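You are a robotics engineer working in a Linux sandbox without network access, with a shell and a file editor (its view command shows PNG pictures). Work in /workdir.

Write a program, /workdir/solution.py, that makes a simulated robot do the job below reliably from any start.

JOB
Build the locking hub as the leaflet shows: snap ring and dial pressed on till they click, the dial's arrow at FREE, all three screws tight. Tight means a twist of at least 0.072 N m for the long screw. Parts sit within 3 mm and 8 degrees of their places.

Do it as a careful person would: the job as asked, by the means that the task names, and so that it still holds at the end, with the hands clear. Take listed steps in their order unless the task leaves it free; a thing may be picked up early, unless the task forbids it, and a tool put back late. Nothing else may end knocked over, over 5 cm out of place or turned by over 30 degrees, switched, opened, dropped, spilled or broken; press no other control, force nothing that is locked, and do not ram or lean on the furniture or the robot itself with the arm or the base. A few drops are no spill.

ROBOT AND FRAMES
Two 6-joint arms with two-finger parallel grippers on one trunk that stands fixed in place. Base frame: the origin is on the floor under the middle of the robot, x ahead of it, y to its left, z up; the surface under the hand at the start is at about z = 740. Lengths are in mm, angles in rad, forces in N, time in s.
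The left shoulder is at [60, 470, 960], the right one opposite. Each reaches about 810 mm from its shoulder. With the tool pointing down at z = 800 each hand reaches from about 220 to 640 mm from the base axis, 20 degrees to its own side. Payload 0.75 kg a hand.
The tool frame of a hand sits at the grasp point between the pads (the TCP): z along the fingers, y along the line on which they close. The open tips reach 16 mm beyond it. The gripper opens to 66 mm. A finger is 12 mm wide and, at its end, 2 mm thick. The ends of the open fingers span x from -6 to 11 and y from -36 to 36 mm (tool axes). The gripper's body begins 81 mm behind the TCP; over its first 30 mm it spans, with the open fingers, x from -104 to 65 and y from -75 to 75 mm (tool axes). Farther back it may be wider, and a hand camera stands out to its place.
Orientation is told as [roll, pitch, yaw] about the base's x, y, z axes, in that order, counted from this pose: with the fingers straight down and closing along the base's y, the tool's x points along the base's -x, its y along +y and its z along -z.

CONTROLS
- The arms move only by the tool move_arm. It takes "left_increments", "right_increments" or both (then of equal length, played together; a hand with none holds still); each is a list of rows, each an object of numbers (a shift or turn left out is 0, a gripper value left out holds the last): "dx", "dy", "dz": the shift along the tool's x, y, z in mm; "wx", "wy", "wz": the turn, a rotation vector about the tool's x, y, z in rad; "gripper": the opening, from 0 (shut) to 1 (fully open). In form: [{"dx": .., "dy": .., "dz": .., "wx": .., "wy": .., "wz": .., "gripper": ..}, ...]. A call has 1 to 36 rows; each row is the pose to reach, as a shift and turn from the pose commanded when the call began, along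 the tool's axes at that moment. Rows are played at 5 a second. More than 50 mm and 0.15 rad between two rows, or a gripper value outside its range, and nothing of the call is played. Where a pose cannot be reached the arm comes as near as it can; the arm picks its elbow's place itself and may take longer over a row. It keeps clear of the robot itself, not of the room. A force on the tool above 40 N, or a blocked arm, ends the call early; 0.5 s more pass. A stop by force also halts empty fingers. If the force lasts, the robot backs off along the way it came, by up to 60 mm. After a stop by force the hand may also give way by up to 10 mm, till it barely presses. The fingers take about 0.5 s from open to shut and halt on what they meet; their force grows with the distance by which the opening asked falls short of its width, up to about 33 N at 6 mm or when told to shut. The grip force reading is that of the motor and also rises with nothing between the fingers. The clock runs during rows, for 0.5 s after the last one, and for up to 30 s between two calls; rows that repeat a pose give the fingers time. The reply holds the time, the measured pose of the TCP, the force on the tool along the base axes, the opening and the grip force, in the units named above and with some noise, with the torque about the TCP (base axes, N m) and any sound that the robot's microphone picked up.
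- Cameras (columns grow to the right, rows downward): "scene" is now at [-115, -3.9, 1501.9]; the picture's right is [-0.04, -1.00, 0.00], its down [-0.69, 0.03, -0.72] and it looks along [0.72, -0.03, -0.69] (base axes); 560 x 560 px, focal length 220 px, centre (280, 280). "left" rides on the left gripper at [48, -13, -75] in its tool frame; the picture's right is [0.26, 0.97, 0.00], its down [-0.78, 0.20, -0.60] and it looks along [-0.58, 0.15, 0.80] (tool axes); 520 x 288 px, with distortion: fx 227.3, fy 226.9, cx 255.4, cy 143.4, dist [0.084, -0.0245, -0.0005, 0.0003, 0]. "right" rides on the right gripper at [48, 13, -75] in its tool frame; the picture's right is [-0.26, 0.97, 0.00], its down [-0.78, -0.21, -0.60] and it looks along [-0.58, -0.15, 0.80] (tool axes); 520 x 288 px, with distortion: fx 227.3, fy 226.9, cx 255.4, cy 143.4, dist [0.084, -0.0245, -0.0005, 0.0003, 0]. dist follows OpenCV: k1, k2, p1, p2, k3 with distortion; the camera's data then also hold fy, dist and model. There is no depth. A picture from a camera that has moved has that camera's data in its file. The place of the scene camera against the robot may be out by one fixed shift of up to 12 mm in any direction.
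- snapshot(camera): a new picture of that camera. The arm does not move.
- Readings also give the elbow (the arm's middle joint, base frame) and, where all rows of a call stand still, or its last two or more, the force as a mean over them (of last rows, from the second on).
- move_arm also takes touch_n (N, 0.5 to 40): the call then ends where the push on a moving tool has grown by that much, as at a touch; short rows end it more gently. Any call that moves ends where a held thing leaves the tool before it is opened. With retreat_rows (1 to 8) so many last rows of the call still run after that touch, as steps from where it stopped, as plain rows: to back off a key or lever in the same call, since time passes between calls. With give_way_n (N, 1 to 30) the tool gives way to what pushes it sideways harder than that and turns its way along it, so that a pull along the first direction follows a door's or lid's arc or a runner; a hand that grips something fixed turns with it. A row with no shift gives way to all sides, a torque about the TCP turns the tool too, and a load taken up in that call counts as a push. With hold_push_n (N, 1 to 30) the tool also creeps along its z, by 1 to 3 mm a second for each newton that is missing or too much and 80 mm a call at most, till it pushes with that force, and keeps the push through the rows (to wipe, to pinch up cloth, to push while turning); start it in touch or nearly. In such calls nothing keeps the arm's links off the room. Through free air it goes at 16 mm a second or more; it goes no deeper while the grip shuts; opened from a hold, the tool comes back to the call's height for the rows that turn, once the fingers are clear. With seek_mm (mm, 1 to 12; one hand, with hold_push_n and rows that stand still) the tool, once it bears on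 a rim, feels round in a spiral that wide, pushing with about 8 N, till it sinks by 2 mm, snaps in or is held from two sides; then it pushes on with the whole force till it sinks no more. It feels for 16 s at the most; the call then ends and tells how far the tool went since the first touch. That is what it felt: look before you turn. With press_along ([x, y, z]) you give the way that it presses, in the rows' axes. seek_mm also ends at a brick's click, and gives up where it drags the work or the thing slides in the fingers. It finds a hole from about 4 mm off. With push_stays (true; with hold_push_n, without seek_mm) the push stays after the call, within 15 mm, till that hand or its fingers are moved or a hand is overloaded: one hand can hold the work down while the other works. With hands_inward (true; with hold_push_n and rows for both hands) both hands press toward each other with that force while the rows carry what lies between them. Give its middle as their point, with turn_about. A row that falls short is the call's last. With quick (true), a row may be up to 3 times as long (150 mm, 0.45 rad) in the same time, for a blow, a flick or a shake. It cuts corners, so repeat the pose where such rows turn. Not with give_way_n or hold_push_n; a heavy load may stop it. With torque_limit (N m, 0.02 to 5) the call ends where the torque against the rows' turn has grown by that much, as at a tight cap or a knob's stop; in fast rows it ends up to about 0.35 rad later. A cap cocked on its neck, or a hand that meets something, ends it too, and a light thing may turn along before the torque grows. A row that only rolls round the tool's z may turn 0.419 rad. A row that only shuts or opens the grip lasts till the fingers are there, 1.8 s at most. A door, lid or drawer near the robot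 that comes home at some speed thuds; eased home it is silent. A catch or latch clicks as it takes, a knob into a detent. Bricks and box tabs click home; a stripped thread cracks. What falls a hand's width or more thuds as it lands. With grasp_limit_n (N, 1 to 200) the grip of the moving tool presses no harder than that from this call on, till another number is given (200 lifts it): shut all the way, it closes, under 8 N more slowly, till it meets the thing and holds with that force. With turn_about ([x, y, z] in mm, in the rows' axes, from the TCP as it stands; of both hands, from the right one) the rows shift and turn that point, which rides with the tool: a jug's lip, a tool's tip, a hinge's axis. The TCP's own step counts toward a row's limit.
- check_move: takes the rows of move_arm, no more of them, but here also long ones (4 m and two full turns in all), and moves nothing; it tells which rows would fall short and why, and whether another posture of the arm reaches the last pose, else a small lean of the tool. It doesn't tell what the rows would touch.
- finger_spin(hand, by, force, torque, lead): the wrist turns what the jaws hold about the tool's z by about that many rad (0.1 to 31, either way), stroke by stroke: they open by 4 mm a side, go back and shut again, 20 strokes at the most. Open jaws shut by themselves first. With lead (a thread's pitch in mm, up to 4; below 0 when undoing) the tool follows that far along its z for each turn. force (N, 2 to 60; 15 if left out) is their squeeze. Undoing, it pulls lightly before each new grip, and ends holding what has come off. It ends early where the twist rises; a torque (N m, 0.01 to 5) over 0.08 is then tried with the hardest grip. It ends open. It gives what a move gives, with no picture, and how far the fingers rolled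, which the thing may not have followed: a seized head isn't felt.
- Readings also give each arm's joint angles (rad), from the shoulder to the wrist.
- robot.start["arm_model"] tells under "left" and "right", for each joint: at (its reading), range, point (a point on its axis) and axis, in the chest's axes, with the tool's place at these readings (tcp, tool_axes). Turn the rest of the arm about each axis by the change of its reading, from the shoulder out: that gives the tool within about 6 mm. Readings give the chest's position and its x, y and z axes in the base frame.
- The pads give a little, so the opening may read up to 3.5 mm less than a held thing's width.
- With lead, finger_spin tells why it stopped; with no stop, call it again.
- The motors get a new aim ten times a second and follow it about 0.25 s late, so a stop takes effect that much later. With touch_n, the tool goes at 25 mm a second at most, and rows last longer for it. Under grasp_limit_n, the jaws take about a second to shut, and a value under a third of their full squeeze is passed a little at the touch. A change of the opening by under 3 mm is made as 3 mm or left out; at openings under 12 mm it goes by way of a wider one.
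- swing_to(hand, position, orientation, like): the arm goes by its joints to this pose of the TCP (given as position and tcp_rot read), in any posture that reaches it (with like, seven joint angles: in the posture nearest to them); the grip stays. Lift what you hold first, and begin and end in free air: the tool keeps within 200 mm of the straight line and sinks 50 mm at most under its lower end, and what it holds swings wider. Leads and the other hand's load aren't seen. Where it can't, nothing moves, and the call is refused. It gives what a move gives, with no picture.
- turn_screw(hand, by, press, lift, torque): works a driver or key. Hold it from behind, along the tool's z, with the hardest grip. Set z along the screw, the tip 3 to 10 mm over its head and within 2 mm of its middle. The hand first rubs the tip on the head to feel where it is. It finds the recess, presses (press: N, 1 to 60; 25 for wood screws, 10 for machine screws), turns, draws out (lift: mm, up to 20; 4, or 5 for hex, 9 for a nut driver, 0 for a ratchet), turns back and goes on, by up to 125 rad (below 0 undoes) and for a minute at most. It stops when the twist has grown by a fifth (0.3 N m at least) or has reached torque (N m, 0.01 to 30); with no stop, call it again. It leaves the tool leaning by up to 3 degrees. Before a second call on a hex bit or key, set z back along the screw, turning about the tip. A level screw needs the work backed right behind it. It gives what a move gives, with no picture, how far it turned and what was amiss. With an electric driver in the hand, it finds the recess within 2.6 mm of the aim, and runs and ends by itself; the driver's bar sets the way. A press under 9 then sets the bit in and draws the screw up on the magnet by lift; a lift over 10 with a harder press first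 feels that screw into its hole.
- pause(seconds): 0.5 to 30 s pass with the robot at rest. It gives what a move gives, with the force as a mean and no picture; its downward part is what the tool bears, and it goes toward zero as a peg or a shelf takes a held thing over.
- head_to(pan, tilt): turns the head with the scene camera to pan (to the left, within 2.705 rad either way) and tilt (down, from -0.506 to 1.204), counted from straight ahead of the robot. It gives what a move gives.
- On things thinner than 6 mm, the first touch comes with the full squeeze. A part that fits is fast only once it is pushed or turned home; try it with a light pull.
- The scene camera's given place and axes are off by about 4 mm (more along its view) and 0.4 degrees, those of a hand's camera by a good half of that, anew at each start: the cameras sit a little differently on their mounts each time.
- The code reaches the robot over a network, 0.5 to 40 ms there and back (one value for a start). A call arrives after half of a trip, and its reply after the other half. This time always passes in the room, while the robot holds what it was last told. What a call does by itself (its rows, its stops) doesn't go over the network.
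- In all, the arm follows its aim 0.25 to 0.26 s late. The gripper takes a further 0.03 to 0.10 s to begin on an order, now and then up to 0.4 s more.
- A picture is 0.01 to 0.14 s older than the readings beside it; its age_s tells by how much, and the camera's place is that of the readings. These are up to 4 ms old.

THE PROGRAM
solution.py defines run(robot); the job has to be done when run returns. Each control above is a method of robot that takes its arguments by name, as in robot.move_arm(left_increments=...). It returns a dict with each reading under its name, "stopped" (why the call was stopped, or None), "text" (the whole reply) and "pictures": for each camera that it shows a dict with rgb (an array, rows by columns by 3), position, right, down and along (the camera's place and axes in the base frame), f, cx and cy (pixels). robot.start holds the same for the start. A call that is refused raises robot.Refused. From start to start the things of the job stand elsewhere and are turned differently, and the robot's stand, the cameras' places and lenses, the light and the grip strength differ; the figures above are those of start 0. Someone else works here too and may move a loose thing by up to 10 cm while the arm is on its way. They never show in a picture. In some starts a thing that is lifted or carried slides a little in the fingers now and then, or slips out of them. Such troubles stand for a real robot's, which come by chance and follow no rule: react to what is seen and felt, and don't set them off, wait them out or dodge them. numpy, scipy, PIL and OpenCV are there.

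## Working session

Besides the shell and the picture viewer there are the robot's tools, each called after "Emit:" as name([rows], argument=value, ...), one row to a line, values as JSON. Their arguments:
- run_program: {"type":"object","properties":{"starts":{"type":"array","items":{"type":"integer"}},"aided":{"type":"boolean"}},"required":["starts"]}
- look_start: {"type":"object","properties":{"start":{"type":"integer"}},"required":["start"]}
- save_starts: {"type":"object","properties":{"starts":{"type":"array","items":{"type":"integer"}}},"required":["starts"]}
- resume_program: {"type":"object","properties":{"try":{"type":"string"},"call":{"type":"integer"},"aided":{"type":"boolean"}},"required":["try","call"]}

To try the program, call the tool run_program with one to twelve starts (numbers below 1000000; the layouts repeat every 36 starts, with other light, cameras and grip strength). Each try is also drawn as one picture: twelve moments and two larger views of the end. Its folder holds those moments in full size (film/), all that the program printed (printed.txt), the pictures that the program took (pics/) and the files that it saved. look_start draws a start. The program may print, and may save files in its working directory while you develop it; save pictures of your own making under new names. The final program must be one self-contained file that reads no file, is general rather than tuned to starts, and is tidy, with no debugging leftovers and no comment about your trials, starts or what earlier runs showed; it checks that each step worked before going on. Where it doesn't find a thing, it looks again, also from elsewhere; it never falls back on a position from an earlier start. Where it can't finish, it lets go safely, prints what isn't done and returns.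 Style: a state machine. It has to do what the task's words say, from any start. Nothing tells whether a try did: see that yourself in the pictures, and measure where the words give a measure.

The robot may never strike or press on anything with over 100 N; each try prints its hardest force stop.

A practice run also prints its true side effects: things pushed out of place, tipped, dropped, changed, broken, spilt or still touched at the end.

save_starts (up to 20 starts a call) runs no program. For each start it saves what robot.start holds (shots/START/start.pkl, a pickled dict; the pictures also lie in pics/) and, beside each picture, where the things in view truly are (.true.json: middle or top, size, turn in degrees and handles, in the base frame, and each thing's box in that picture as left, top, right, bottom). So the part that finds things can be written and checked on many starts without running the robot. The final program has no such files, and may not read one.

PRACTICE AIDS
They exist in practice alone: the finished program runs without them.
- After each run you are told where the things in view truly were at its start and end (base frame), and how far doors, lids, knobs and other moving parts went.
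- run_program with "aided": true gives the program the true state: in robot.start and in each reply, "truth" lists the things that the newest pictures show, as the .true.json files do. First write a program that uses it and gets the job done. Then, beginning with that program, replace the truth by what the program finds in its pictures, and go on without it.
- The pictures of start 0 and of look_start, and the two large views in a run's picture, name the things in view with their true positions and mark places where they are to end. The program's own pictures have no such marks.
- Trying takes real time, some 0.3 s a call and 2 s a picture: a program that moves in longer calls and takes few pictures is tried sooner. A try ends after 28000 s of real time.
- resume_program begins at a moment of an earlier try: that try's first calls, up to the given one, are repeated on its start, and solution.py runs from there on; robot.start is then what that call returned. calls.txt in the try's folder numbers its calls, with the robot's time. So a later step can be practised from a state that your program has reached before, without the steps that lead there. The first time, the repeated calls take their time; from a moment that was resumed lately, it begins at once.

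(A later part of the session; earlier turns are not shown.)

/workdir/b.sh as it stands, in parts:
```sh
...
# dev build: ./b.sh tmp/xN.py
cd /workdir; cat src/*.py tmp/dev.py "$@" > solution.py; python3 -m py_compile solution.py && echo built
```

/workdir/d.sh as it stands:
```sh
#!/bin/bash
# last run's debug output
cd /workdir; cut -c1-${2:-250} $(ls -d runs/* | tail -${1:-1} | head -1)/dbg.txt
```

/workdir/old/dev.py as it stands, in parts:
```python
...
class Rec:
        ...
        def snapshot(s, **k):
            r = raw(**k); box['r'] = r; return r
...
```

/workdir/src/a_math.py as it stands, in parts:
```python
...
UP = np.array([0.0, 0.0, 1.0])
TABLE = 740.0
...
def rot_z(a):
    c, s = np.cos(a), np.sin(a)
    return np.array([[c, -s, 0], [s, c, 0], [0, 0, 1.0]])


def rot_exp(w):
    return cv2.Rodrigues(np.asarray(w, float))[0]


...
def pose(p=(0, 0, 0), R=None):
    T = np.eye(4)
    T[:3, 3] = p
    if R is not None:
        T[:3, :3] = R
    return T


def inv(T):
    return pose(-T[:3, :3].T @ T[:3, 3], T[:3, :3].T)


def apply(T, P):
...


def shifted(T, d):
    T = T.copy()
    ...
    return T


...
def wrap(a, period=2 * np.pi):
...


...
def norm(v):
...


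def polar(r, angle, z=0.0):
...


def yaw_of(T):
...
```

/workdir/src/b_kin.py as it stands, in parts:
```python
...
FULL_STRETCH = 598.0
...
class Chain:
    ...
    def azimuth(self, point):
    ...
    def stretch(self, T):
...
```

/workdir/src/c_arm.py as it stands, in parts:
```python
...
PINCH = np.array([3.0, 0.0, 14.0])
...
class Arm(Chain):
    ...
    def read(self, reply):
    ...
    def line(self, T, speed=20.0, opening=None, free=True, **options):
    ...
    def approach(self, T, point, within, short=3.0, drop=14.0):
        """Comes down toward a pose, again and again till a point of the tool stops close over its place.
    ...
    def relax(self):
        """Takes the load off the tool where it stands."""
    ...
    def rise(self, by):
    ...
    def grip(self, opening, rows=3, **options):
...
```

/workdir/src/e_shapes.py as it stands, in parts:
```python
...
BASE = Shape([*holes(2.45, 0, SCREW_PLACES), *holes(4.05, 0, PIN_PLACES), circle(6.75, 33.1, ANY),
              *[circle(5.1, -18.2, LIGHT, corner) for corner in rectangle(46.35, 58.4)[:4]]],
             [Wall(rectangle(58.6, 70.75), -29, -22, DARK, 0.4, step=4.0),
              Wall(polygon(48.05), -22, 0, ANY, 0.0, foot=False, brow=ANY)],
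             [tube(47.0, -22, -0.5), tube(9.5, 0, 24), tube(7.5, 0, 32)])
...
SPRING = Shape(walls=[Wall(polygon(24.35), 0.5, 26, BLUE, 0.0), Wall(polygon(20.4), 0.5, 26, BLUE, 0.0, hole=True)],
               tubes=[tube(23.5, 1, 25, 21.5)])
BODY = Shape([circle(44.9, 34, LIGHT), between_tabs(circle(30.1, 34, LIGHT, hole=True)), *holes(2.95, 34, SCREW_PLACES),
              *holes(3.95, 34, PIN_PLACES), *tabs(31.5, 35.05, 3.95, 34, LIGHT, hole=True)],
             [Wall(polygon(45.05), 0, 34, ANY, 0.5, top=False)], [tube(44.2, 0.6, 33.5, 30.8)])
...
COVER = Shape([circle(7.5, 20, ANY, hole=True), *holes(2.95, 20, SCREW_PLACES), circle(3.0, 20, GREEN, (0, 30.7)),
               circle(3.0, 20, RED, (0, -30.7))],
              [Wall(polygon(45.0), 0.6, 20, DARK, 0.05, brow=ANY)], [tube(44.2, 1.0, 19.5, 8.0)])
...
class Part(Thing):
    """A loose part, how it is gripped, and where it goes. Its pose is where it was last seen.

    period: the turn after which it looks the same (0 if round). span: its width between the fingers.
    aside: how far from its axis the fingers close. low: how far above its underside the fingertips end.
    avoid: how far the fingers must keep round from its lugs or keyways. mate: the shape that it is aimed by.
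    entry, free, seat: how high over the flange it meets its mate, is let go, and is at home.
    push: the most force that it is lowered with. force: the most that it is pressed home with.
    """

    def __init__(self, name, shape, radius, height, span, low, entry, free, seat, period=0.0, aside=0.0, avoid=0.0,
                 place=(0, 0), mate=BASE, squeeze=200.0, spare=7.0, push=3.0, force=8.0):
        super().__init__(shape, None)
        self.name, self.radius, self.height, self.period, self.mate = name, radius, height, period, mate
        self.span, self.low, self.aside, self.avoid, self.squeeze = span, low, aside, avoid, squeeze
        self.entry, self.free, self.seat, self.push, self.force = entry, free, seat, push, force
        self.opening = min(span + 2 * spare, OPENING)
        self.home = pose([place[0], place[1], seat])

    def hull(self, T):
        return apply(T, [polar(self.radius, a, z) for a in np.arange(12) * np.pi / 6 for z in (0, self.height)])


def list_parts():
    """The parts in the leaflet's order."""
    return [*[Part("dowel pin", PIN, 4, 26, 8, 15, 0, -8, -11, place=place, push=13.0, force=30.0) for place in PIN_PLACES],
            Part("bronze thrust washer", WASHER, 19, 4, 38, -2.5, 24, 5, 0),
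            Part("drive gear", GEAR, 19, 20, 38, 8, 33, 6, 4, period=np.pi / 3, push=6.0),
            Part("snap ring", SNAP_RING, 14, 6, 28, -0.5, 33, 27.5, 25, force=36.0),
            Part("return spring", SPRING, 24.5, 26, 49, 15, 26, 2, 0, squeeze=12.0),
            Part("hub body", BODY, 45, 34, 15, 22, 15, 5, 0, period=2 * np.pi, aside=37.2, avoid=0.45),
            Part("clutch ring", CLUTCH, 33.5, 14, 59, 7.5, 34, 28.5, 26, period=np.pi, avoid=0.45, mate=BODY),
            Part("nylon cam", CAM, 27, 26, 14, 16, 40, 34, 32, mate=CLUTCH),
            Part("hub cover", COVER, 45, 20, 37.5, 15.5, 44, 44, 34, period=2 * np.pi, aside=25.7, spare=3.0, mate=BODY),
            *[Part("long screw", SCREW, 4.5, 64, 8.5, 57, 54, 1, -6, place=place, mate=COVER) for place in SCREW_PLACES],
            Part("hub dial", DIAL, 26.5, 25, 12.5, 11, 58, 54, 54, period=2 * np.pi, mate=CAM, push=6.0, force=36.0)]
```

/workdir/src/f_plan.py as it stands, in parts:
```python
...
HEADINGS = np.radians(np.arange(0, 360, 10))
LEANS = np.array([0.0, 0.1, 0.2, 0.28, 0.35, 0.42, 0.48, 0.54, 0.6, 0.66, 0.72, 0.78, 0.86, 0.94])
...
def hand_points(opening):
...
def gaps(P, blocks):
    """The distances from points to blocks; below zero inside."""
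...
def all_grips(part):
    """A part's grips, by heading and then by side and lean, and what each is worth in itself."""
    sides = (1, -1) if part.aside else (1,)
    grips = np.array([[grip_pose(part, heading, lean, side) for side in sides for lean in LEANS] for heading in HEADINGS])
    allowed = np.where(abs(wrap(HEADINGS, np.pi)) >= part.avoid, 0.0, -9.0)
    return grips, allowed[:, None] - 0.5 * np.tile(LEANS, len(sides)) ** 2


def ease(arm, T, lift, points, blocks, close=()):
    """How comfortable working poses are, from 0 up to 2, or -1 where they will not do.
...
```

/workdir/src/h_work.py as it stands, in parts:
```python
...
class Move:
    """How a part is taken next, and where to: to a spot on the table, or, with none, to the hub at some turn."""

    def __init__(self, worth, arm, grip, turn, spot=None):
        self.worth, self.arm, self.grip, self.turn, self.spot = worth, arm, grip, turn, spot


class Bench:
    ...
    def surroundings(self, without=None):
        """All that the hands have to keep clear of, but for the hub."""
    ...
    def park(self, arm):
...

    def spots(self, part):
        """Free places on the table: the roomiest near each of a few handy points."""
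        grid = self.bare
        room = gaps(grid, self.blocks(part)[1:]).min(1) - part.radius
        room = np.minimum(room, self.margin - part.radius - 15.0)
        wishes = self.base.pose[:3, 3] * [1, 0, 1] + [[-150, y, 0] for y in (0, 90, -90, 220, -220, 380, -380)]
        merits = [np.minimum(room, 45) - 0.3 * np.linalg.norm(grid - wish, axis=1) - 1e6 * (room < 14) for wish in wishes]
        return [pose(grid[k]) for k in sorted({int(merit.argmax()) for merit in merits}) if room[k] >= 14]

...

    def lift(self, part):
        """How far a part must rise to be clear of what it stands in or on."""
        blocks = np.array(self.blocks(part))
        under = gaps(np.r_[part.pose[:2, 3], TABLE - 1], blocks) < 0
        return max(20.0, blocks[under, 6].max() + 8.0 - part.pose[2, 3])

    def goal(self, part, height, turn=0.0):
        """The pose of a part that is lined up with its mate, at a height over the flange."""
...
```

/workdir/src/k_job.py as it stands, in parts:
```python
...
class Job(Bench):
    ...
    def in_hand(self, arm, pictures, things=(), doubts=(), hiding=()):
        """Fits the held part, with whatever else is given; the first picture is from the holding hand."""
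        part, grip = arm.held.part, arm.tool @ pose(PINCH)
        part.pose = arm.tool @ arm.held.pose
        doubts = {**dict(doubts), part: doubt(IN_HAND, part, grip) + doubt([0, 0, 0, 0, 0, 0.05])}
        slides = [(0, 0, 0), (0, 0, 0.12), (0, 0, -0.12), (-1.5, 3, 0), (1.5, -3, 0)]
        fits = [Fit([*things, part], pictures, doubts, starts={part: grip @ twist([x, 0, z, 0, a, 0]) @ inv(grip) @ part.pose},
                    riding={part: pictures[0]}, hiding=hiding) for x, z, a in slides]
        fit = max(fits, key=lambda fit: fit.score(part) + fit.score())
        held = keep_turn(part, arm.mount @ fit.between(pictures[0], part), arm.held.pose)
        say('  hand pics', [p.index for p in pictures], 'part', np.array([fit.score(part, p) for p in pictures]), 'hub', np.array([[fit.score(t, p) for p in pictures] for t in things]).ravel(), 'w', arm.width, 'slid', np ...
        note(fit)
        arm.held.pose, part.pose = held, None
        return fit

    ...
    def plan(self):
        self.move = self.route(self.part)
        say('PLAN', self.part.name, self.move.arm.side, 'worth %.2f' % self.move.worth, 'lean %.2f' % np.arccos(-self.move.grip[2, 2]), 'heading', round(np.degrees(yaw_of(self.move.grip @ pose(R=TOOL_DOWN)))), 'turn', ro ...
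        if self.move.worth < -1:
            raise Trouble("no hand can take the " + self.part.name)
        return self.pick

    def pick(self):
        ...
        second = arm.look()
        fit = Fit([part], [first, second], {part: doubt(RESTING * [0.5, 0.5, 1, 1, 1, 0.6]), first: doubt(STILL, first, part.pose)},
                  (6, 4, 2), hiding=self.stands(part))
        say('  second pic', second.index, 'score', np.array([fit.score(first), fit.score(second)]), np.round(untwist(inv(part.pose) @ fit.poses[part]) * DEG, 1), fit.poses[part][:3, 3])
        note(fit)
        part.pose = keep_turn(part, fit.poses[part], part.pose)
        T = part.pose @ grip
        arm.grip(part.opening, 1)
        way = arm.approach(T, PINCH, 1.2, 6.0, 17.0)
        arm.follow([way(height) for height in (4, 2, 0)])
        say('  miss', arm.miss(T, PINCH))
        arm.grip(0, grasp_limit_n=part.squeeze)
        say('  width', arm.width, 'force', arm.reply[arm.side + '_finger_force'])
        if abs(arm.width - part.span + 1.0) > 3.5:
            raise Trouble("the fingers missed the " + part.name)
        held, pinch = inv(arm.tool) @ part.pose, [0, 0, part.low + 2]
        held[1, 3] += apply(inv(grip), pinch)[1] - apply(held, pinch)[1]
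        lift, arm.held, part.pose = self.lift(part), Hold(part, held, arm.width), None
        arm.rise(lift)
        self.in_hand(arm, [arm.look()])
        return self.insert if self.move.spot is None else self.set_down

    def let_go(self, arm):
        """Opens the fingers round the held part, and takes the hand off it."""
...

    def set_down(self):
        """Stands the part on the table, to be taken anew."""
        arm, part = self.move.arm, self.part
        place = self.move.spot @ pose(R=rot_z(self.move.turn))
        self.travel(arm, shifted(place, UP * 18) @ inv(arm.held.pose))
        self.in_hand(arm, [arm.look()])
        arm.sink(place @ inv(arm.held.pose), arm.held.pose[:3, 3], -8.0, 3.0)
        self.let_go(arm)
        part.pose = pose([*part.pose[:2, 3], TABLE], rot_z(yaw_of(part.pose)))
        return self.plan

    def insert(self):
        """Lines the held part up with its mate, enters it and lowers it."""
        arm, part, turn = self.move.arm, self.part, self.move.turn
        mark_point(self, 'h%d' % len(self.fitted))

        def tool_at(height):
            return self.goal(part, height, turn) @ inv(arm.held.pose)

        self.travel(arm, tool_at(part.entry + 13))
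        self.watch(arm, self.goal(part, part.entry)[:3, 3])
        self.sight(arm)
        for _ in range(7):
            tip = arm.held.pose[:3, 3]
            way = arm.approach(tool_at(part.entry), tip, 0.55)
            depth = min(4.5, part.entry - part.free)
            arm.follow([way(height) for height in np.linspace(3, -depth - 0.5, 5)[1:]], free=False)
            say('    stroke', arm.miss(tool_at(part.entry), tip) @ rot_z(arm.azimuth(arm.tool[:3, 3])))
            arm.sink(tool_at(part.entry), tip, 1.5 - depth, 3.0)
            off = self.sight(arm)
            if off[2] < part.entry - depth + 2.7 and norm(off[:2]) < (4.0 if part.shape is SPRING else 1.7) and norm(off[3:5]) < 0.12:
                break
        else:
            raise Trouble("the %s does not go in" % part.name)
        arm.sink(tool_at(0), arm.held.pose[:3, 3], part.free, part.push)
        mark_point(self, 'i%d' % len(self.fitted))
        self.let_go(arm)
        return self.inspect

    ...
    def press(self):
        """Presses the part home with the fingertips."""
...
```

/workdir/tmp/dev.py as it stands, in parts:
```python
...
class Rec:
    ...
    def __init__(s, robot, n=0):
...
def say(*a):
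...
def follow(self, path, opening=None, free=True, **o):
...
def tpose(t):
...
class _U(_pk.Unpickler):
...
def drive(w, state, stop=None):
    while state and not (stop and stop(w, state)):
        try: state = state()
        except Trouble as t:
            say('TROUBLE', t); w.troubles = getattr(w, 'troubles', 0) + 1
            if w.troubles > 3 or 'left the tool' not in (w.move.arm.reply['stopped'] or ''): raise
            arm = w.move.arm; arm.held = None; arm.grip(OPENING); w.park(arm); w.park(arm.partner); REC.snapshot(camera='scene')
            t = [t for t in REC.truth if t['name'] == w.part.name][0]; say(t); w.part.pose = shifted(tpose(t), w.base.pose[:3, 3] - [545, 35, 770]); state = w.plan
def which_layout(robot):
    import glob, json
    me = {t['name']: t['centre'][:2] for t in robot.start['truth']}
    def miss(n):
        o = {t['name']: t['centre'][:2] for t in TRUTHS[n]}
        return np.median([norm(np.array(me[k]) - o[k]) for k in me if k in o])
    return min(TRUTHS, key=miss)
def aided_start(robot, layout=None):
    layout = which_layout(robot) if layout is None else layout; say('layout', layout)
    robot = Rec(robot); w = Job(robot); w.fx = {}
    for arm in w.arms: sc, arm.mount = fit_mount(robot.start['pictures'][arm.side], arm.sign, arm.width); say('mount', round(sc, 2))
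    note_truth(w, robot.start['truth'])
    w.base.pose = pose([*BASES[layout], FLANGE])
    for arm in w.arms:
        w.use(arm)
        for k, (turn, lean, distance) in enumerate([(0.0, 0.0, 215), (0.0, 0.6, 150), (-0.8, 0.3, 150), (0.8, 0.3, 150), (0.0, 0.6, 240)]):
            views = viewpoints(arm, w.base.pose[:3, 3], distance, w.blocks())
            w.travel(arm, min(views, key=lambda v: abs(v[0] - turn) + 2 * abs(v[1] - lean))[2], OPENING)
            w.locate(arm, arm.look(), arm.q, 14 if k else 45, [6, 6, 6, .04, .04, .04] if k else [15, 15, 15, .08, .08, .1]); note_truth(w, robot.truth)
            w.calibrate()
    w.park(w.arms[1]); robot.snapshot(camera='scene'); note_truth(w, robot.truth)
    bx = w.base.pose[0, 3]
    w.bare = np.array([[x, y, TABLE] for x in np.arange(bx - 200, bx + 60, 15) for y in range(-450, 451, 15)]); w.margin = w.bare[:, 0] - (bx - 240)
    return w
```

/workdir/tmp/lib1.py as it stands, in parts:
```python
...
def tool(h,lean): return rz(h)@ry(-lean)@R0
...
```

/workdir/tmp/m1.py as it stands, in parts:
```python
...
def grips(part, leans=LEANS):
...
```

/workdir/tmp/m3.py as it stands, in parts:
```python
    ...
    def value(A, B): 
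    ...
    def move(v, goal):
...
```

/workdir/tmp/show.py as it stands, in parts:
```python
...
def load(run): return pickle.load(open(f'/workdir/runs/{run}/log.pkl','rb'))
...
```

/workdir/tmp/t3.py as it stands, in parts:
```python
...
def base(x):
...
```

```bash
cd /workdir; for k in 2 1; do ./d.sh $k 200 | grep -v "calibrated\|  hub \|approach" ; done
```

```text
layout 1
mount 0.98
mount 0.98
LEAN 0.3 200 8 slack 23 score 0.86 0.83 [493.75  -9.7  739.97]
    [ 0.76  0.31 -0.27] [ 0.78  0.14 -0.96] [ 0.26 -0.69 -1.58] [ 0.43 -0.54 -1.59] widths 41.0 40.9 39.8 None
  hand pics [13] part [0.77] hub [] w 39.8 slid [-2.9 -0.2  1.2 -1.4  6.9 -1.5]
  hand pics [14] part [0.77] hub [] w 39.7 slid [-0.2 -0.1 -0.1 -0.1  0.6 -0.1]
    TRUE 502 -16 z762..796 yaw 179 tilt 8
LEAN 0.42 200 8 slack 36 score 0.86 0.84 [495.67  -9.44 739.83]
    [-0.32  0.37  1.54] [-0.03  0.52  1.15] [-0.39  1.1   1.16] [-0.34  1.16  1.15] widths 40.9 40.9 38.6 None
  hand pics [18] part [0.29] hub [] w 38.6 slid [-4.3 -1.2 -0.  -2.5 10.1 -1. ]
  hand pics [19] part [0.56] hub [] w 38.6 slid [-3.4 -1.6 -1.3 -0.8  4.1 -1. ]
    TRUE 503 -15 z756..799 yaw 175 tilt 14
LEAN 0.54 200 8 slack 16 score 0.84 0.84 [503.14  -2.78 740.81]
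  [92] STOPPED: stopped in row 5 (right hand): the held thing left the tool; the commanded pose is now the measured one
    [1.09 0.3  1.38] [0.14 0.05 0.41] [0.78 0.93 1.84] [1.27 1.47 2.28] widths 37.8 37.7 0.0 stopped in row 5 (right hand): the held thing left the tool; the commanded pose is now the measured one
LEAN 0.66 200 8 slack 26 score 0.86 0.83 [504.97  -9.52 741.03]
  [108] STOPPED: stopped in row 6 (right hand): the held thing left the tool; the commanded pose is now the measured one
    [0.36 0.52 1.28] [0.45 1.11 0.31] [1.41 0.73 1.09] [1.94 1.5  1.46] widths 38.0 37.9 0.0 stopped in row 6 (right hand): the held thing left the tool; the commanded pose is now the measured one
LEAN 0.3 15 8 slack 21 score 0.84 0.84 [505.1  -18.43 741.82]
    [1.51 0.56 2.96] [1.54 0.59 2.58] [-0.52 -0.16 -2.81] [-0.15  0.04 -2.71] widths 41.4 41.3 39.4 None
  hand pics [31] part [0.67] hub [] w 39.4 slid [-4.3 -2.3 -0.6 -5.  10.  -1.4]
  hand pics [32] part [0.81] hub [] w 39.2 slid [-0.5 -0.4 -0.1 -1.3  3.2  0. ]
    TRUE 510 -25 z752..801 yaw 171 tilt 14
LEAN 0.54 15 8 slack 22 score 0.42 0.56 [509.19 -13.22 742.11]
  [151] STOPPED: stopped in row 6 (right hand): the held thing left the tool; the commanded pose is now the measured one
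    [0.41 0.05 0.98] [0.73 0.63 0.19] [ 1.53 -0.25 -0.67] [2.12 1.34 1.09] widths 40.4 38.3 0.0 stopped in row 6 (right hand): the held thing left the tool; the commanded pose is now the measured one
LEAN 0.42 200 16 slack 33 score 0.87 0.84 [507.27 -16.24 740.87]
  [167] STOPPED: stopped in row 4 (right hand): the held thing left the tool; the commanded pose is now the measured one
    [2.25 0.92 2.72] [1.95 0.93 2.33] [0.82 1.53 2.11] [2.17 1.67 3.23] widths 38.8 37.7 0.0 stopped in row 4 (right hand): the held thing left the tool; the commanded pose is now the measured one
LEAN 0.66 200 16 slack 32 score 0.87 0.83 [506.92  -9.36 741.33]
  [184] STOPPED: stopped in row 6 (right hand): the held thing left the tool; the commanded pose is now the measured one
    [0.05 0.57 0.72] [0.13 0.68 0.23] [ 0.62 -0.07  0.52] [0.98 0.52 0.91] widths 38.8 38.3 0.0 stopped in row 6 (right hand): the held thing left the tool; the commanded pose is now the measured one
LEAN 0.42 200 3 slack 34 score 0.87 0.85 [505.83 -17.92 741.47]
    [ 0.09 -0.05  1.47] [0.44 0.27 1.18] [-0.11 -0.01 -0.12] [-0.17  0.1  -0.12] widths 40.6 40.6 38.8 None
  hand pics [48] part [0.83] hub [] w 38.8 slid [-3.8 -1.8 -1.5 -1.7  7.  -1.4]
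  hand pics [49] part [0.84] hub [] w 38.8 slid [-0.1 -0.1 -0.   0.   0.2 -0.1]
    TRUE 512 -27 z760..793 yaw 166 tilt 7
LEAN 0.54 200 3 slack 26 score 0.50 0.82 [510.86 -13.29 740.49]
    [0.61 0.08 1.66] [0.89 0.82 0.99] [1.24 2.57 3.22] [1.61 3.05 3.91] widths 37.4 37.2 36.4 None
  hand pics [53] part [0.45] hub [] w 36.4 slid [ 0.9 -1.1  0.2 -1.5 -0.3 -1.7]
  hand pics [54] part [0.61] hub [] w 36.4 slid [-0.4 -1.  -0.4  0.6 -1.  -2.1]
    TRUE 513 -19 z764..784 yaw 166 tilt 0
layout 3
mount 0.99
mount 0.99
LEAN 0.3 200 8 slack 19 score 0.84 0.85 [ 590.39 -152.84  741.51]
    [2.36 0.44 3.52] [2.26 0.24 3.3 ] [2.03 0.54 4.41] [2.15 0.72 4.5 ] widths 36.6 36.6 36.6 None
  hand pics [13] part [0.77] hub [] w 36.6 slid [ 1.6  0.7  0.2 -0.  -0.2 -2.1]
  hand pics [14] part [0.76] hub [] w 36.6 slid [-0.1 -0.1  0.  -0.   0.2 -0. ]
    TRUE 589 -147 z766..788 yaw -20 tilt 1
LEAN 0.42 200 8 slack 22 score 0.84 0.85 [ 591.22 -152.66  740.94]
    [-0.61  0.27  0.21] [-0.1   0.56 -0.86] [ 0.09  0.   -0.48] [-0.02  0.22 -0.58] widths 41.0 41.0 40.8 None
  hand pics [18] part [0.73] hub [] w 40.8 slid [ 0.6  1.2  0.3 -0.  -0.6  0.7]
  hand pics [19] part [0.71] hub [] w 40.6 slid [ 0.  -0.   0.1 -0.1 -0.2 -0.1]
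    TRUE 587 -146 z767..788 yaw -19 tilt 0
LEAN 0.54 200 8 slack 31 score 0.86 0.87 [ 594.68 -151.1   741.3 ]
  [90] STOPPED: stopped in row 6 (right hand): the held thing left the tool; the commanded pose is now the measured one
    [-0.12  0.71  0.16] [-0.25  0.58 -0.25] [-0.01  1.03  1.14] [0.03 1.43 1.15] widths 38.1 38.1 0.0 stopped in row 6 (right hand): the held thing left the tool; the commanded pose is now the measure
LEAN 0.66 200 8 slack 42 score 0.84 0.82 [ 590.86 -160.12  741.42]
  [107] STOPPED: stopped in row 6 (right hand): the held thing left the tool; the commanded pose is now the measured one
    [0.51 0.9  0.38] [ 0.36  0.85 -0.11] [0.53 0.32 0.59] [0.56 0.71 0.58] widths 38.2 38.1 0.0 stopped in row 6 (right hand): the held thing left the tool; the commanded pose is now the measured one
LEAN 0.3 15 8 slack 29 score 0.77 0.77 [ 589.62 -173.73  741.53]
    [0.05 0.58 0.54] [-0.22  0.11 -1.37] [-0.07 -0.87 -2.37] [ 0.36 -0.55 -2.35] widths 40.2 40.2 40.2 None
  hand pics [31] part [0.7] hub [] w 40.2 slid [ 0.3 -0.2  0.6 -0.4 -0.8 -1.1]
  hand pics [32] part [0.5] hub [] w 39.7 slid [  3.9   2.5   0.3   7.5 -10.7   2.8]
    TRUE 588 -168 z746..799 yaw -19 tilt 15
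LEAN 0.54 15 8 slack 35 score 0.83 0.82 [ 597.34 -170.82  741.46]
  [151] STOPPED: stopped in row 6 (right hand): the held thing left the tool; the commanded pose is now the measured one
    [-0.12 -0.02  1.35] [-0.42  0.65 -0.03] [-0.1  -0.68  0.06] [-0.08  0.76  0.55] widths 41.4 38.6 0.0 stopped in row 6 (right hand): the held thing left the tool; the commanded pose is now the meas
LEAN 0.42 200 16 slack 26 score 0.81 0.80 [ 593.34 -173.18  741.52]
    [ 0.6  -0.06  1.36] [ 0.02 -0.17 -1.45] [-0.24 -1.72 -1.17] [-0.47 -1.35 -1.28] widths 40.6 40.6 40.6 None
  hand pics [40] part [0.66] hub [] w 40.6 slid [ 0.6 -0.5  0.3 -0.3 -0.5  0.1]
  hand pics [41] part [0.64] hub [] w 40.6 slid [ 0.2  0.1 -0.1  0.2 -0.2  0. ]
    TRUE 591 -170 z769..790 yaw -25 tilt 1
LEAN 0.66 200 16 slack 44 score 0.84 0.82 [ 596.92 -172.77  741.39]
  [192] STOPPED: stopped in row 6 (right hand): the held thing left the tool; the commanded pose is now the measured one
    [ 0.09 -0.15  0.87] [ 0.09 -0.3   0.29] [ 0.41 -0.19  0.61] [0.44 0.6  0.71] widths 38.7 38.4 0.0 stopped in row 6 (right hand): the held thing left the tool; the commanded pose is now the measure
LEAN 0.42 200 3 slack 36 score 0.76 0.76 [ 594.25 -185.41  741.4 ]
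  [209] STOPPED: stopped in row 5 (right hand): the held thing left the tool; the commanded pose is now the measured one
    [1.45 0.29 1.73] [1.16 0.15 1.32] [1.17 0.95 2.12] [1.43 1.31 2.32] widths 38.1 37.9 0.0 stopped in row 5 (right hand): the held thing left the tool; the commanded pose is now the measured one
LEAN 0.54 200 3 slack 47 score 0.75 0.74 [ 589.24 -189.47  741.66]
  [225] STOPPED: stopped in row 5 (right hand): the held thing left the tool; the commanded pose is now the measured one
    [1.42 0.07 1.23] [1.59 0.04 0.45] [1.37 0.66 1.56] [1.47 0.87 1.67] widths 37.8 37.8 0.0 stopped in row 5 (right hand): the held thing left the tool; the commanded pose is now the measured one
```

```bash
cd /workdir
cat tmp/db.py; python3 - <<'E'
import json,glob,numpy as np
for n in range(20):
    T={}
    for m in (n,n+36):
      for f in glob.glob('/workdir/shots/%d/pics/*.true.json'%m):
        for t in json.load(open(f))['things']: T[t['name']]=t
    d=lambda c:min(np.hypot(c[0]-60,c[1]-s) for s in (470,-470))
    print(n,*['%s %s d%d'%(k[-6:],[int(x) for x in T[k]['centre'][:2]],d(T[k]['centre'])) for k in ('hub cover','hub body','clutch ring','hub dial','long screw holder') if k in T])
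E
```

```text
import json,glob,numpy as np
def layout(n):
    out=[]
    for s in (n,n+36):
        for f in sorted(glob.glob(f'/workdir/shots/{s}/pics/*.true.json')):
            d=json.load(open(f))
            for t in (d if isinstance(d,list) else d['things']):
                if not any(o['name']==t['name'] and np.hypot(*(np.array(o['centre'][:2])-t['centre'][:2]))<15 for o in out): out.append(t)
    return out
if __name__=='__main__':
    import collections
    for n in range(20):
        L=layout(n); c=collections.Counter(t['name'] for t in L)
        want={'dowel pin':2,'bronze thrust washer':1,'drive gear':1,'return spring':1,'hub body':1,'clutch ring':1,'nylon cam':1,'hub cover':1,'snap ring':1,'long screw':3,'hub dial':1,'gear board':1,'long screw holder':1,'screwdriver holder':1,'stubby screwdriver':1}
        miss={k:v-c[k] for k,v in want.items() if c[k]!=v}
        far=[]
        for t in L:
            if t['name'] in list(want)[:11]:
                x,y,z=t['centre']; d=min(np.hypot(x-60,y-470),np.hypot(x-60,y+470))
                if d>635 or t['tilt']>3: far.append('%s(%d,%d,%d d%d t%d)'%(t['name'].split()[-1],x,y,t['foot_top_z'][0],d,t['tilt']))
        print(n,'missing',{k.split()[-1] if 'driver h' not in k else 'dh':v for k,v in miss.items()},' '.join(far))
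0  cover [598, -135] d633 b body [412, -253] d413 h ring [359, -393] d308 b dial [506, -432] d447 holder [637, 147] d661
1  cover [500, -16] d632 b body [346, 5] d545 h ring [303, -130] d417 b dial [577, -116] d626 holder [538, 214] d542
2  cover [560, 71] d639 b body [314, 142] d414 h ring [381, -191] d425 b dial [487, -211] d499 holder [522, 233] d519
3  cover [589, -146] d620 b body [341, -113] d454 h ring [423, -403] d369 b dial [651, -344] d604 holder [637, 191] d640
4  cover [623, 7] d728 b body [608, -170] d624 h ring [358, -200] d402 b dial [480, -160] d522 holder [611, 195] d615
5  cover [621, -44] d704 b body [404, -150] d469 h ring [441, -342] d401 b dial [525, -211] d532
6  cover [609, -81] d672 b body [467, -82] d562 h ring [405, -249] d409 b dial [589, -192] d597 holder [606, 235] d594
7  cover [553, -3] d679 b body [366, 3] d558 h ring [403, -115] d493 b dial [542, -125] d592 holder [605, 304] d569
8  cover [422, -93] d522 b body [405, -356] d363 h ring [314, -126] d427 b dial [385, -251] d391 holder [544, 244] d534
9  cover [661, -126] d692 b body [451, -184] d484 h ring [405, -306] d381 b dial [519, -293] d491 holder [601, 280] d573
10  cover [603, 8] d712 b body [379, 2] d566 h ring [350, -187] d405 b dial [538, -198] d549 holder [617, 225] d608
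11  cover [519, -357] d472 b body [396, -41] d544 h ring [391, -192] d432 b dial [551, -72] d632 holder [607, 241] d593
12  cover [583, -175] d600 b body [446, -413] d390 h ring [315, -227] d352 b dial [426, -176] d469
13  cover [589, -184] d601 b body [385, -296] d368 h ring [378, -467] d318 b dial [487, -433] d428 holder [563, 175] d583
14  cover [558, -67] d640 b body [390, -65] d522 h ring [323, -289] d319 b dial [559, -267] d538
15  cover [576, -5] d694 b body [306, -151] d402 h ring [425, -250] d426 b dial [449, -82] d549 holder [529, 233] d525
16  cover [296, 182] d372 b body [328, 30] d515 h ring [444, -81] d546 b dial [415, -281] d402
17  cover [572, -41] d667 b body [446, -332] d409 h ring [267, -260] d294 b dial [491, -189] d514 holder [598, 134] d634
18  cover [539, -137] d583 b body [391, -132] d473 h ring [413, -278] d401 b dial [522, -268] d504 holder [579, 161] d604
19  cover [313, -5] d529 b body [484, -193] d506 h ring [290, -272] d303 b dial [466, -343] d425 holder [545, 159] d576
```

```bash
cd /workdir && python3 - <<'E'
p='src/e_shapes.py'; s=open(p).read()
s=s.replace('''    avoid: how far the fingers must keep round from its lugs or keyways. mate: the shape that it is aimed by.
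''','''    avoid: how far the fingers must keep round from its lugs or keyways. steep: the most lean that it is lifted with.
    mate: the shape that it is aimed by.
''')
s=s.replace('''place=(0, 0), mate=BASE, squeeze=200.0, spare=7.0, push=3.0, force=8.0):''','''steep=1.0, place=(0, 0), mate=BASE, squeeze=200.0, spare=7.0, push=3.0, force=8.0):''')
s=s.replace('''        self.span, self.low, self.aside, self.avoid, self.squeeze = span, low, aside, avoid, squeeze
''','''        self.span, self.low, self.aside, self.avoid, self.steep, self.squeeze = span, low, aside, avoid, steep, squeeze
''')
s=s.replace('''Part("hub cover", COVER, 45, 20, 37.5, 15.5, 44, 44, 34, period=2 * np.pi, aside=25.7, spare=3.0, mate=BODY),''','''Part("hub cover", COVER, 45, 20, 40.5, 13, 47, 46, 34, period=2 * np.pi, aside=25.0, steep=0.36, spare=3.0,
                 mate=BODY),''')
open(p,'w').write(s)

p='src/f_plan.py'; s=open(p).read()
s=s.replace('''    """A part's grips, by heading and then by side and lean, and what each is worth in itself."""''','''    """A part's grips, by heading and then by side and lean, what each is worth in itself, and which can lift it."""''')
s=s.replace('''    return grips, allowed[:, None] - 0.5 * np.tile(LEANS, len(sides)) ** 2
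''','''    leans = np.tile(LEANS, len(sides))
    return grips, allowed[:, None] - 0.5 * np.minimum(leans / part.steep, 1) ** 2, leans <= part.steep
''')
open(p,'w').write(s)

p='src/b_kin.py'; s=open(p).read()
s+='''
    def leant(self, T, point):
        """Pose T, tipped about a point of the tool as far as the reach needs."""
        centre = apply(T, point)
        R = rot_exp(polar(0.01, self.azimuth(centre) - np.pi / 2))
        for _ in range(30):
            if self.stretch(T) < FULL_STRETCH + 3.0:
                break
            T = pose(centre + R @ (T[:3, 3] - centre), R @ T[:3, :3])
        return T
'''
open(p,'w').write(s)

p='src/h_work.py'; s=open(p).read()
a=s.index('    def spots(self, part):'); b=s.index('    def lift(self, part):')
s=s[:a]+'''    def spots(self, part, dragged):
        """Free places on the table that a part can be carried or dragged to: the roomiest near a few handy points."""
        grid, blocks = self.bare, self.blocks(part)[1:]
        room = np.minimum(gaps(grid, blocks).min(1), self.margin - 15.0) - part.radius
        wishes = self.base.pose[:3, 3] * [1, 0, 1] + [[-150, y, 0] for y in (0, 90, -90, 220, -220, 380, -380)]
        if dragged:
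            way = part.pose[:3, 3] + np.linspace(0, 1, 16)[:, None, None] * (grid - part.pose[:3, 3])
            rooms = gaps(way, blocks).min(2) - part.radius
            room = np.where(rooms.min(0) > np.minimum(rooms[0] - 1.0, 8.0), room, 0.0)
            wishes = [part.pose[:3, 3] + polar(r, a) for r in (80, 160) for a in np.radians([95, 135, 180, 225, 265])]
        merits = [np.minimum(room, 45) - 0.3 * np.linalg.norm(grid - wish, axis=1) - 1e6 * (room < 14) for wish in wishes]
        return [pose(grid[k]) for k in sorted({int(merit.argmax()) for merit in merits}) if room[k] >= 14]

    def route(self, part):
        """The first move of the best way to bring a part home: at once, or set down once or twice on the way."""
        (grips, worth, lifts), n = all_grips(part), len(HEADINGS)
        outside, hub = self.surroundings(part), self.hub(1.5)

        def table(T, lift, opening):
            return np.array([ease(arm, T @ grips, lift, hand_points(opening), outside, hub) for arm in self.arms])

        def turned(E):
            return np.array([np.roll(E, -k, 1) for k in range(n)])

        def both(A, B, allowed=lifts):
            return np.where((np.minimum(A, B) >= 0) & allowed, np.minimum(A, B) + 0.15 * np.maximum(A, B) + worth, -9)

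        def best(value, step=1, spot=None, dragged=False):
            k, side, heading, j = np.unravel_index(value.argmax(), value.shape)
            return Move(value.max(), self.arms[side], grips[heading, j], HEADINGS[k * step], spot, dragged)

        here, step = table(part.pose, self.lift(part) + 5, part.opening), max(1, round(part.period / HEADINGS[1]))
        homes = turned(table(self.goal(part, part.free), part.entry - part.free + 25, part.span + 4))[::step]
        moves = [best(both(here, homes), step)]
        if moves[0].worth < 1.5:
            slides = not lifts.all() and part.pose[2, 3] < TABLE + 4
            spots = [(spot, dragged) for dragged in (False, True)[:1 + slides] for spot in self.spots(part, dragged)]
            tables = [turned(table(spot, 30, part.opening)) for spot, _ in spots]
            last = [both(E, homes.max(0)).max((1, 2, 3)) for E in tables]
            slight = (abs(wrap(HEADINGS - yaw_of(part.pose))) < 0.6)[:, None, None, None]
            for (spot, dragged), E, end in zip(spots, tables, last):
                first = both(here, E, slight if dragged else lifts)
                further = [(E, end), max(zip(tables, last), key=lambda pair: pair[1].max())]
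                later = np.array([max(np.minimum(both(A, B).max((1, 2, 3)), e).max() for B, e in further) for A in E])
                for cost, onward in ((0.35, end[:, None, None, None]), (0.7, later[:, None, None, None])):
                    moves.append(best(np.minimum(first, onward) + 0.1 * (first + onward - 4) - cost, 1, spot, dragged))
        return max(moves, key=lambda move: move.worth)

'''+s[b:]
s=s.replace('''    def __init__(self, worth, arm, grip, turn, spot=None):
        self.worth, self.arm, self.grip, self.turn, self.spot = worth, arm, grip, turn, spot
''','''    def __init__(self, worth, arm, grip, turn, spot=None, dragged=False):
        self.worth, self.arm, self.grip, self.turn, self.spot, self.dragged = worth, arm, grip, turn, spot, dragged
''')
open(p,'w').write(s)

p='src/k_job.py'; s=open(p).read()
s=s.replace('''        way = arm.approach(T, PINCH, 1.2, 6.0, 17.0)
        arm.follow([way(height) for height in (4, 2, 0)])
        say('  miss', arm.miss(T, PINCH))
        arm.grip(0, grasp_limit_n=part.squeeze)
''','''        way = arm.approach(T, PINCH, 0.8 if part.shape is COVER else 1.2, 8.0, 18.0)
        arm.follow([way(height) for height in (6, 4, 2, 0)], free=part.shape is not COVER)
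        if part.shape is COVER:
            arm.press(shifted(T, UP * (arm.miss(T, PINCH)[2] - 1.0)), PINCH, -UP * 8.0, rows=2)
        say('  miss', arm.miss(T, PINCH))
        arm.grip(0, grasp_limit_n=part.squeeze)
        if part.shape is COVER:
            arm.relax()
''')
s=s.replace('''        if abs(arm.width - part.span + 1.0) > 3.5:''','''        if abs(arm.width - part.span + 1.0) > 3.5 or part.shape is COVER and arm.width < 39.6 and not self.move.dragged:''')
s=s.replace('''        arm.rise(lift)
        self.in_hand''','''        if self.move.dragged:
            return self.drag
        arm.rise(lift)
        self.in_hand''')
s=s.replace('''    def set_down(self):''','''    def drag(self):
        """Draws the part over the table to where it can be lifted."""
        arm, part = self.move.arm, self.part
        T = self.move.spot @ pose(R=rot_z(self.move.turn)) @ inv(arm.held.pose)
        arm.line(shifted(T, UP * (arm.tool[2, 3] - 1.0 - T[2, 3])), 8.0, free=False)
        self.let_go(arm)
        part.pose = pose([*part.pose[:2, 3], TABLE], rot_z(yaw_of(part.pose)))
        return self.plan

    def set_down(self):''')
s=s.replace('''            return self.goal(part, height, turn) @ inv(arm.held.pose)
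''','''            return arm.leant(self.goal(part, height, turn) @ inv(arm.held.pose), arm.held.pose[:3, 3])
''')
s=s.replace('''(0, 0, 0.12), (0, 0, -0.12), (-1.5''','''(0, 0, 0.12), (0, 0, -0.12), (0, 0, 0.24), (0, 0, -0.24), (-1.5''')
s=s.replace('''None if self.move.spot is None else self.move.spot[:2, 3])''','''None if self.move.spot is None else self.move.spot[:2, 3], self.move.dragged)''')
s=s.replace('''            if off[2] < part.entry - depth + 2.7 and norm(off[:2]) < (4.0 if part.shape is SPRING else 1.7) and norm(off[3:5]) < 0.12:''','''            if off[2] < part.entry - depth + 2.7 and norm(off[:2]) < {SPRING: 4.0, COVER: 1.0}.get(part.shape, 1.7) and norm(off[3:5]) < (0.25 if part.shape is COVER else 0.12):''')
open(p,'w').write(s)
p='tmp/dev.py'; s=open(p).read()
a=s.index("            if w.troubles > 3"); b=s.index("def which_layout")
s=s[:a]+'''            if w.troubles > 4: raise
            arm = w.move.arm
            if arm.held and 'left the tool' not in (arm.reply['stopped'] or ''): raise
            arm.held = None; arm.grip(min(66, max(arm.width + 6, w.part.opening))); arm.rise(30); w.park(arm); w.park(arm.partner); REC.snapshot(camera='scene')
            ts = [t for t in REC.truth if t['name'] == w.part.name]
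            if len(ts) == 1: say(ts[0]); w.part.pose = tpose(ts[0])
            state = w.plan
'''+s[b:]
s=s.replace("np.arange(bx - 200, bx + 60, 15)","np.arange(bx - 200, bx + 150, 15)")
open(p,'w').write(s)
E
./b.sh tmp/x14.py
```

```text
built
```

Emit:
run_program(starts=[1,4], aided=true)

```text
start 1: the program crashed; ended at 259 s after 159 calls; force stops 0; side effects: none; picture: runs/036_start1/film.png
truly, at the start (base frame, mm): dowel pin middle [433.0, 255.0, 744.0], turned -178.0 degrees; dowel pin middle [436.0, 504.0, 753.0], turned 111.0 degrees; bronze thrust washer middle [320.0, 378.0, 766.0], turned -89.0 degrees; drive gear middle [278.0, 482.0, 756.0], turned 124.0 degrees; return spring middle [487.0, 460.0, 753.0], turned 73.0 degrees; hub body middle [346.0, 5.0, 757.0], turned -169.0 degrees; clutch ring middle [303.0, -130.0, 747.0], turned 70.0 degrees; nylon cam middle [373.0, -269.0, 753.0], turned 86.0 degrees; hub cover middle [500.0, -16.0, 750.0], turned 90.0 degrees; long screw middle [538.0, 214.0, 784.0], turned -94.0 degrees; long screw middle [535.0, 174.0, 784.0], turned -94.0 degrees; hub dial middle [577.0, -116.0, 752.0], turned 77.0 degrees; gear board middle [355.0, 368.0, 753.0], turned -89.0 degrees; long screw holder middle [538.0, 214.0, 766.0], turned -94.0 degrees; stubby screwdriver middle [658.0, -155.0, 794.0], turned -109.0 degrees; screwdriver holder middle [657.0, -151.0, 760.0], turned -102.0 degrees
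truly, at the end (base frame, mm): bronze thrust washer middle [320.0, 378.0, 766.0], turned -89.0 degrees; drive gear middle [278.0, 482.0, 756.0], turned 124.0 degrees; return spring middle [487.0, 460.0, 753.0], turned 73.0 degrees; hub body middle [445.0, 135.0, 787.0], turned -90.0 degrees; clutch ring middle [303.0, -130.0, 747.0], turned 70.0 degrees; nylon cam middle [373.0, -269.0, 753.0], turned 86.0 degrees; hub cover middle [445.0, 130.0, 814.0], turned -91.0 degrees; long screw middle [542.0, 254.0, 784.0], turned -94.0 degrees; long screw middle [538.0, 214.0, 784.0], turned -94.0 degrees; long screw middle [535.0, 174.0, 784.0], turned -94.0 degrees; hub dial middle [577.0, -116.0, 752.0], turned 77.0 degrees; long screw holder middle [538.0, 214.0, 766.0], turned -94.0 degrees; hub leaflet middle [717.0, 162.0, 873.0], turned -96.0 degrees; gear board middle [355.0, 368.0, 753.0], turned -89.0 degrees; stubby screwdriver middle [658.0, -155.0, 794.0], turned -109.0 degrees; screwdriver holder middle [657.0, -151.0, 760.0], turned -102.0 degrees
Traceback (most recent call last):
  File "solution.py", line 1579, in run
    drive(w,w.choose)
    ~~~~~^^^^^^^^^^^^
  File "solution.py", line 1505, in drive
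    try: state = state()
                 ~~~~~^^
  File "solution.py", line 1265, in pick
    raise Trouble("the %s is not where it was" % part.name)
<run_path>.Trouble: the long screw is not where it was

start 4: the program crashed; ended at 169 s after 101 calls; force stops 0; side effects: none; picture: runs/036_start4/film.png
truly, at the start (base frame, mm): dowel pin middle [286.0, 100.0, 753.0], turned -134.0 degrees; dowel pin middle [522.0, 220.0, 753.0], turned -13.0 degrees; bronze thrust washer middle [407.0, 183.0, 766.0], turned -90.0 degrees; drive gear middle [316.0, 332.0, 750.0], turned 74.0 degrees; return spring middle [387.0, -7.0, 753.0], turned -116.0 degrees; hub body middle [608.0, -170.0, 757.0], turned 66.0 degrees; clutch ring middle [358.0, -200.0, 747.0], turned 105.0 degrees; nylon cam middle [443.0, -437.0, 753.0], turned 44.0 degrees; hub cover middle [623.0, 7.0, 750.0], turned -13.0 degrees; snap ring middle [401.0, 113.0, 767.0], turned -90.0 degrees; long screw middle [608.0, 235.0, 784.0], turned -86.0 degrees; long screw middle [611.0, 195.0, 784.0], turned -86.0 degrees; long screw middle [614.0, 155.0, 784.0], turned -86.0 degrees; hub dial middle [480.0, -160.0, 752.0], turned 131.0 degrees; gear board middle [442.0, 173.0, 753.0], turned -90.0 degrees
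truly, at the end (base frame, mm): bronze thrust washer middle [407.0, 183.0, 766.0], turned -90.0 degrees; drive gear middle [316.0, 332.0, 750.0], turned 74.0 degrees; return spring middle [387.0, -7.0, 753.0], turned -116.0 degrees; hub body middle [495.0, -14.0, 787.0], turned -89.0 degrees; clutch ring middle [358.0, -200.0, 747.0], turned 105.0 degrees; nylon cam middle [443.0, -437.0, 753.0], turned 44.0 degrees; hub cover middle [623.0, 7.0, 750.0], turned -13.0 degrees; snap ring middle [401.0, 113.0, 767.0], turned -90.0 degrees; long screw middle [614.0, 155.0, 784.0], turned -86.0 degrees; hub dial middle [480.0, -160.0, 752.0], turned 131.0 degrees; stubby screwdriver middle [556.0, -339.0, 794.0], turned -59.0 degrees; screwdriver holder middle [552.0, -336.0, 760.0], turned -53.0 degrees; gear board middle [442.0, 173.0, 753.0], turned -90.0 degrees; long screw holder middle [611.0, 195.0, 766.0], turned -86.0 degrees
Traceback (most recent call last):
  File "solution.py", line 1579, in run
    drive(w,w.choose)
    ~~~~~^^^^^^^^^^^^
  File "solution.py", line 1505, in drive
    try: state = state()
                 ~~~~~^^
  File "solution.py", line 1248, in plan
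    raise Trouble("no hand can take the " + self.part.name)
<run_path>.Trouble: no hand can take the hub cover
```

```bash
cd /workdir; for k in 2 1; do ./d.sh $k 190 | grep -v "calibrated\|  hub \|approach" | sed -n '/== c1/,$p' ; done
```

```text
== c1 call 60 t 99 real 117
PLAN hub cover right worth 1.52 lean 0.28 heading -110 turn 160 [300.  90.] False
  first pic 20 score 0.05 [18.5  5.5  0.  -0.  -0.  -0.6] TRUE 460 -95 z740..760 yaw 171 tilt 0
TROUBLE the hub cover is not where it was
{'name': 'hub cover', 'centre': [460.0, -95.0, 750.0], 'size': [90.0, 90.0, 20.0], 'yaw': 81.0, 'tilt': 0, 'foot_top_z': [740.0, 760.0]}
PLAN hub cover right worth 2.01 lean 0.00 heading 0 turn 0 [315.   0.] False
  first pic 21 score 0.81 [ 5.4 -6.3  3.3  0.7 -0.1  0.1] TRUE 460 -95 z740..760 yaw 171 tilt 0
  second pic 22 score [0.83 0.76] [-0.   0.9 -0.1 -0.   0.2  0.2] [455.51 -88.81 743.23]
  miss [-0.03 -0.96 -3.83]
  width 40.2 force 33.2
  hand pics [23] part [0.7] hub [] w 40.2 slid [ 0.2  0.2 -0.  -0.5  0.1 -0. ]
  hand pics [24] part [0.8] hub [] w 40.2 slid [-0.1  0.  -0.1 -0.1  0.2 -0.1]
    push 0 [-1.6  -2.22 13.22] F [ 2. -1.  1.] w 40.2 
    push 0 [-2.82 -1.62  5.94] F [-5.  0.  0.] w 40.2 
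    push 0 [-2.29 -0.73  2.71] F [-11.   0.   8.] w 40.2 
    push 0 [-1.61 -0.84  2.65] F [-9. -0. 10.] w 40.2 
    push 3 [-1.48 -0.88  2.75] F [-7.  0.  8.] w 40.1 
PLAN hub cover left worth 2.30 lean 0.00 heading 0 turn 0 None False
  first pic 25 score 0.69 [ 0.9 -1.7  2.9 -0.2 -0.1 -0.3] TRUE 320 -10 z740..760 yaw 0 tilt 0
  second pic 26 score [0.61 0.82] [-0.6  0.1 -1.5 -0.   0.2  0.6] [315.42  -3.26 741.41]
  miss [-0.81  1.59 -4.05]
  width 40.1 force 32.9
  hand pics [27] part [0.81] hub [] w 40.1 slid [-0.2  0.1  0.  -0.1  0.3  0.5]
== h1 call 109 t 182 real 217
  post right [ 71.79   0.4    0.75 250.  ]
  hand pics [29, 30] part [0.76 0.61] hub [0.86 0.65 0.   0.65] w 40.1 slid [-0.  -0.  -0.1 -0.2  0.1 -0.1]
    off [-1.5 -0.7 60.8 -0.5  0.3 -0.7] cams [-0.4 -0.2 -0.4 -0.2 -0.1  0. ] [ 1.2 -0.2  0.   0.  -0.   0. ] TRUE 443 133 z829..850 yaw -1 tilt 0
    stroke [ 0.23 -0.07 -1.55]
  hand pics [31, 32] part [0.76 0.67] hub [0.87 0.73 0.02 0.68] w 40.1 slid [-0.  -0.  -0.   0.2  0.1  0. ]
    off [ 0.3  1.2 45.3  0.1 -0.3 -0.3] cams [ 0.7  0.8 -0.1 -0.  -0.   0. ] [-0.6 -0.  -0.3  0.   0.  -0. ] TRUE 445 134 z813..835 yaw 0 tilt 1
    stroke [ 0.07  0.09 -0.69]
  hand pics [33, 34] part [0.76 0.72] hub [0.86 0.74 0.1  0.68] w 40.1 slid [ 0.  -0.1 -0.1  0.  -0.  -0. ]
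    off [ 0.3  0.4 46.  -0.2 -0.1 -0.1] cams [ 0.2  0.  -0.2 -0.1 -0.1  0.1] [-0.1 -0.1 -0.1  0.   0.   0. ] TRUE 445 133 z815..836 yaw 0 tilt 1
    push 0 [-0.02 -1.24 43.57] F [-8. -1. -1.] w 40.1 
== i1 call 128 t 208 real 265
  inspect pics [35, 36] part [0.81 0.75] hub [0.88 0.72 0.22 0.55] off [-0.2 -2.3  0.9 -0.4  0.  -0.4] TRUE 445 130 z804..824 yaw -1 tilt 0
== n1 call 135 t 214 real 273
== c2 call 135 t 214 real 273
PLAN long screw left worth 2.30 lean 0.00 heading 0 turn 0 None False
  first pic 37 score 0.54 [ 0.3  3.2 -0.3  0.  -0.   0. ] TRUE 538 214 z752..816 yaw -4 tilt 0
TROUBLE the long screw is not where it was
PLAN long screw left worth 2.30 lean 0.00 heading 0 turn 0 None False
  first pic 38 score 0.37 [-10.1   6.1   0.   -0.    0.   -0. ] TRUE 538 214 z752..816 yaw -4 tilt 0
TROUBLE the long screw is not where it was
PLAN long screw left worth 2.30 lean 0.00 heading 0 turn 0 None False
  first pic 39 score 0.29 [ 5.4  8.6 -0.1 -0.  -0.   0. ] TRUE 538 214 z752..816 yaw -4 tilt 0
TROUBLE the long screw is not where it was
PLAN long screw left worth 2.30 lean 0.00 heading 0 turn 0 None False
  first pic 40 score 0.54 [-2.3  6.1  0.1 -0.   0.  -0. ] TRUE 538 214 z752..816 yaw -4 tilt 0
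TROUBLE the long screw is not where it was
== c1 call 81 t 138 real 153
PLAN hub cover left worth -9.00 lean 0.00 heading 0 turn 0 None False
TROUBLE no hand can take the hub cover
{'name': 'hub cover', 'centre': [623.0, 7.0, 750.0], 'size': [90.0, 90.0, 20.0], 'yaw': -13.0, 'tilt': 0, 'foot_top_z': [740.0, 760.0]}
PLAN hub cover left worth -9.00 lean 0.00 heading 0 turn 0 None False
TROUBLE no hand can take the hub cover
{'name': 'hub cover', 'centre': [623.0, 7.0, 750.0], 'size': [90.0, 90.0, 20.0], 'yaw': -13.0, 'tilt': 0, 'foot_top_z': [740.0, 760.0]}
PLAN hub cover left worth -9.00 lean 0.00 heading 0 turn 0 None False
TROUBLE no hand can take the hub cover
{'name': 'hub cover', 'centre': [623.0, 7.0, 750.0], 'size': [90.0, 90.0, 20.0], 'yaw': -13.0, 'tilt': 0, 'foot_top_z': [740.0, 760.0]}
PLAN hub cover left worth -9.00 lean 0.00 heading 0 turn 0 None False
TROUBLE no hand can take the hub cover
{'name': 'hub cover', 'centre': [623.0, 7.0, 750.0], 'size': [90.0, 90.0, 20.0], 'yaw': -13.0, 'tilt': 0, 'foot_top_z': [740.0, 760.0]}
PLAN hub cover left worth -9.00 lean 0.00 heading 0 turn 0 None False
TROUBLE no hand can take the hub cover
```

```bash
cd /workdir && python3 tmp/fv.py 036_start1 37,38,40,33,34,36 130
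```

```text
(no output)
```

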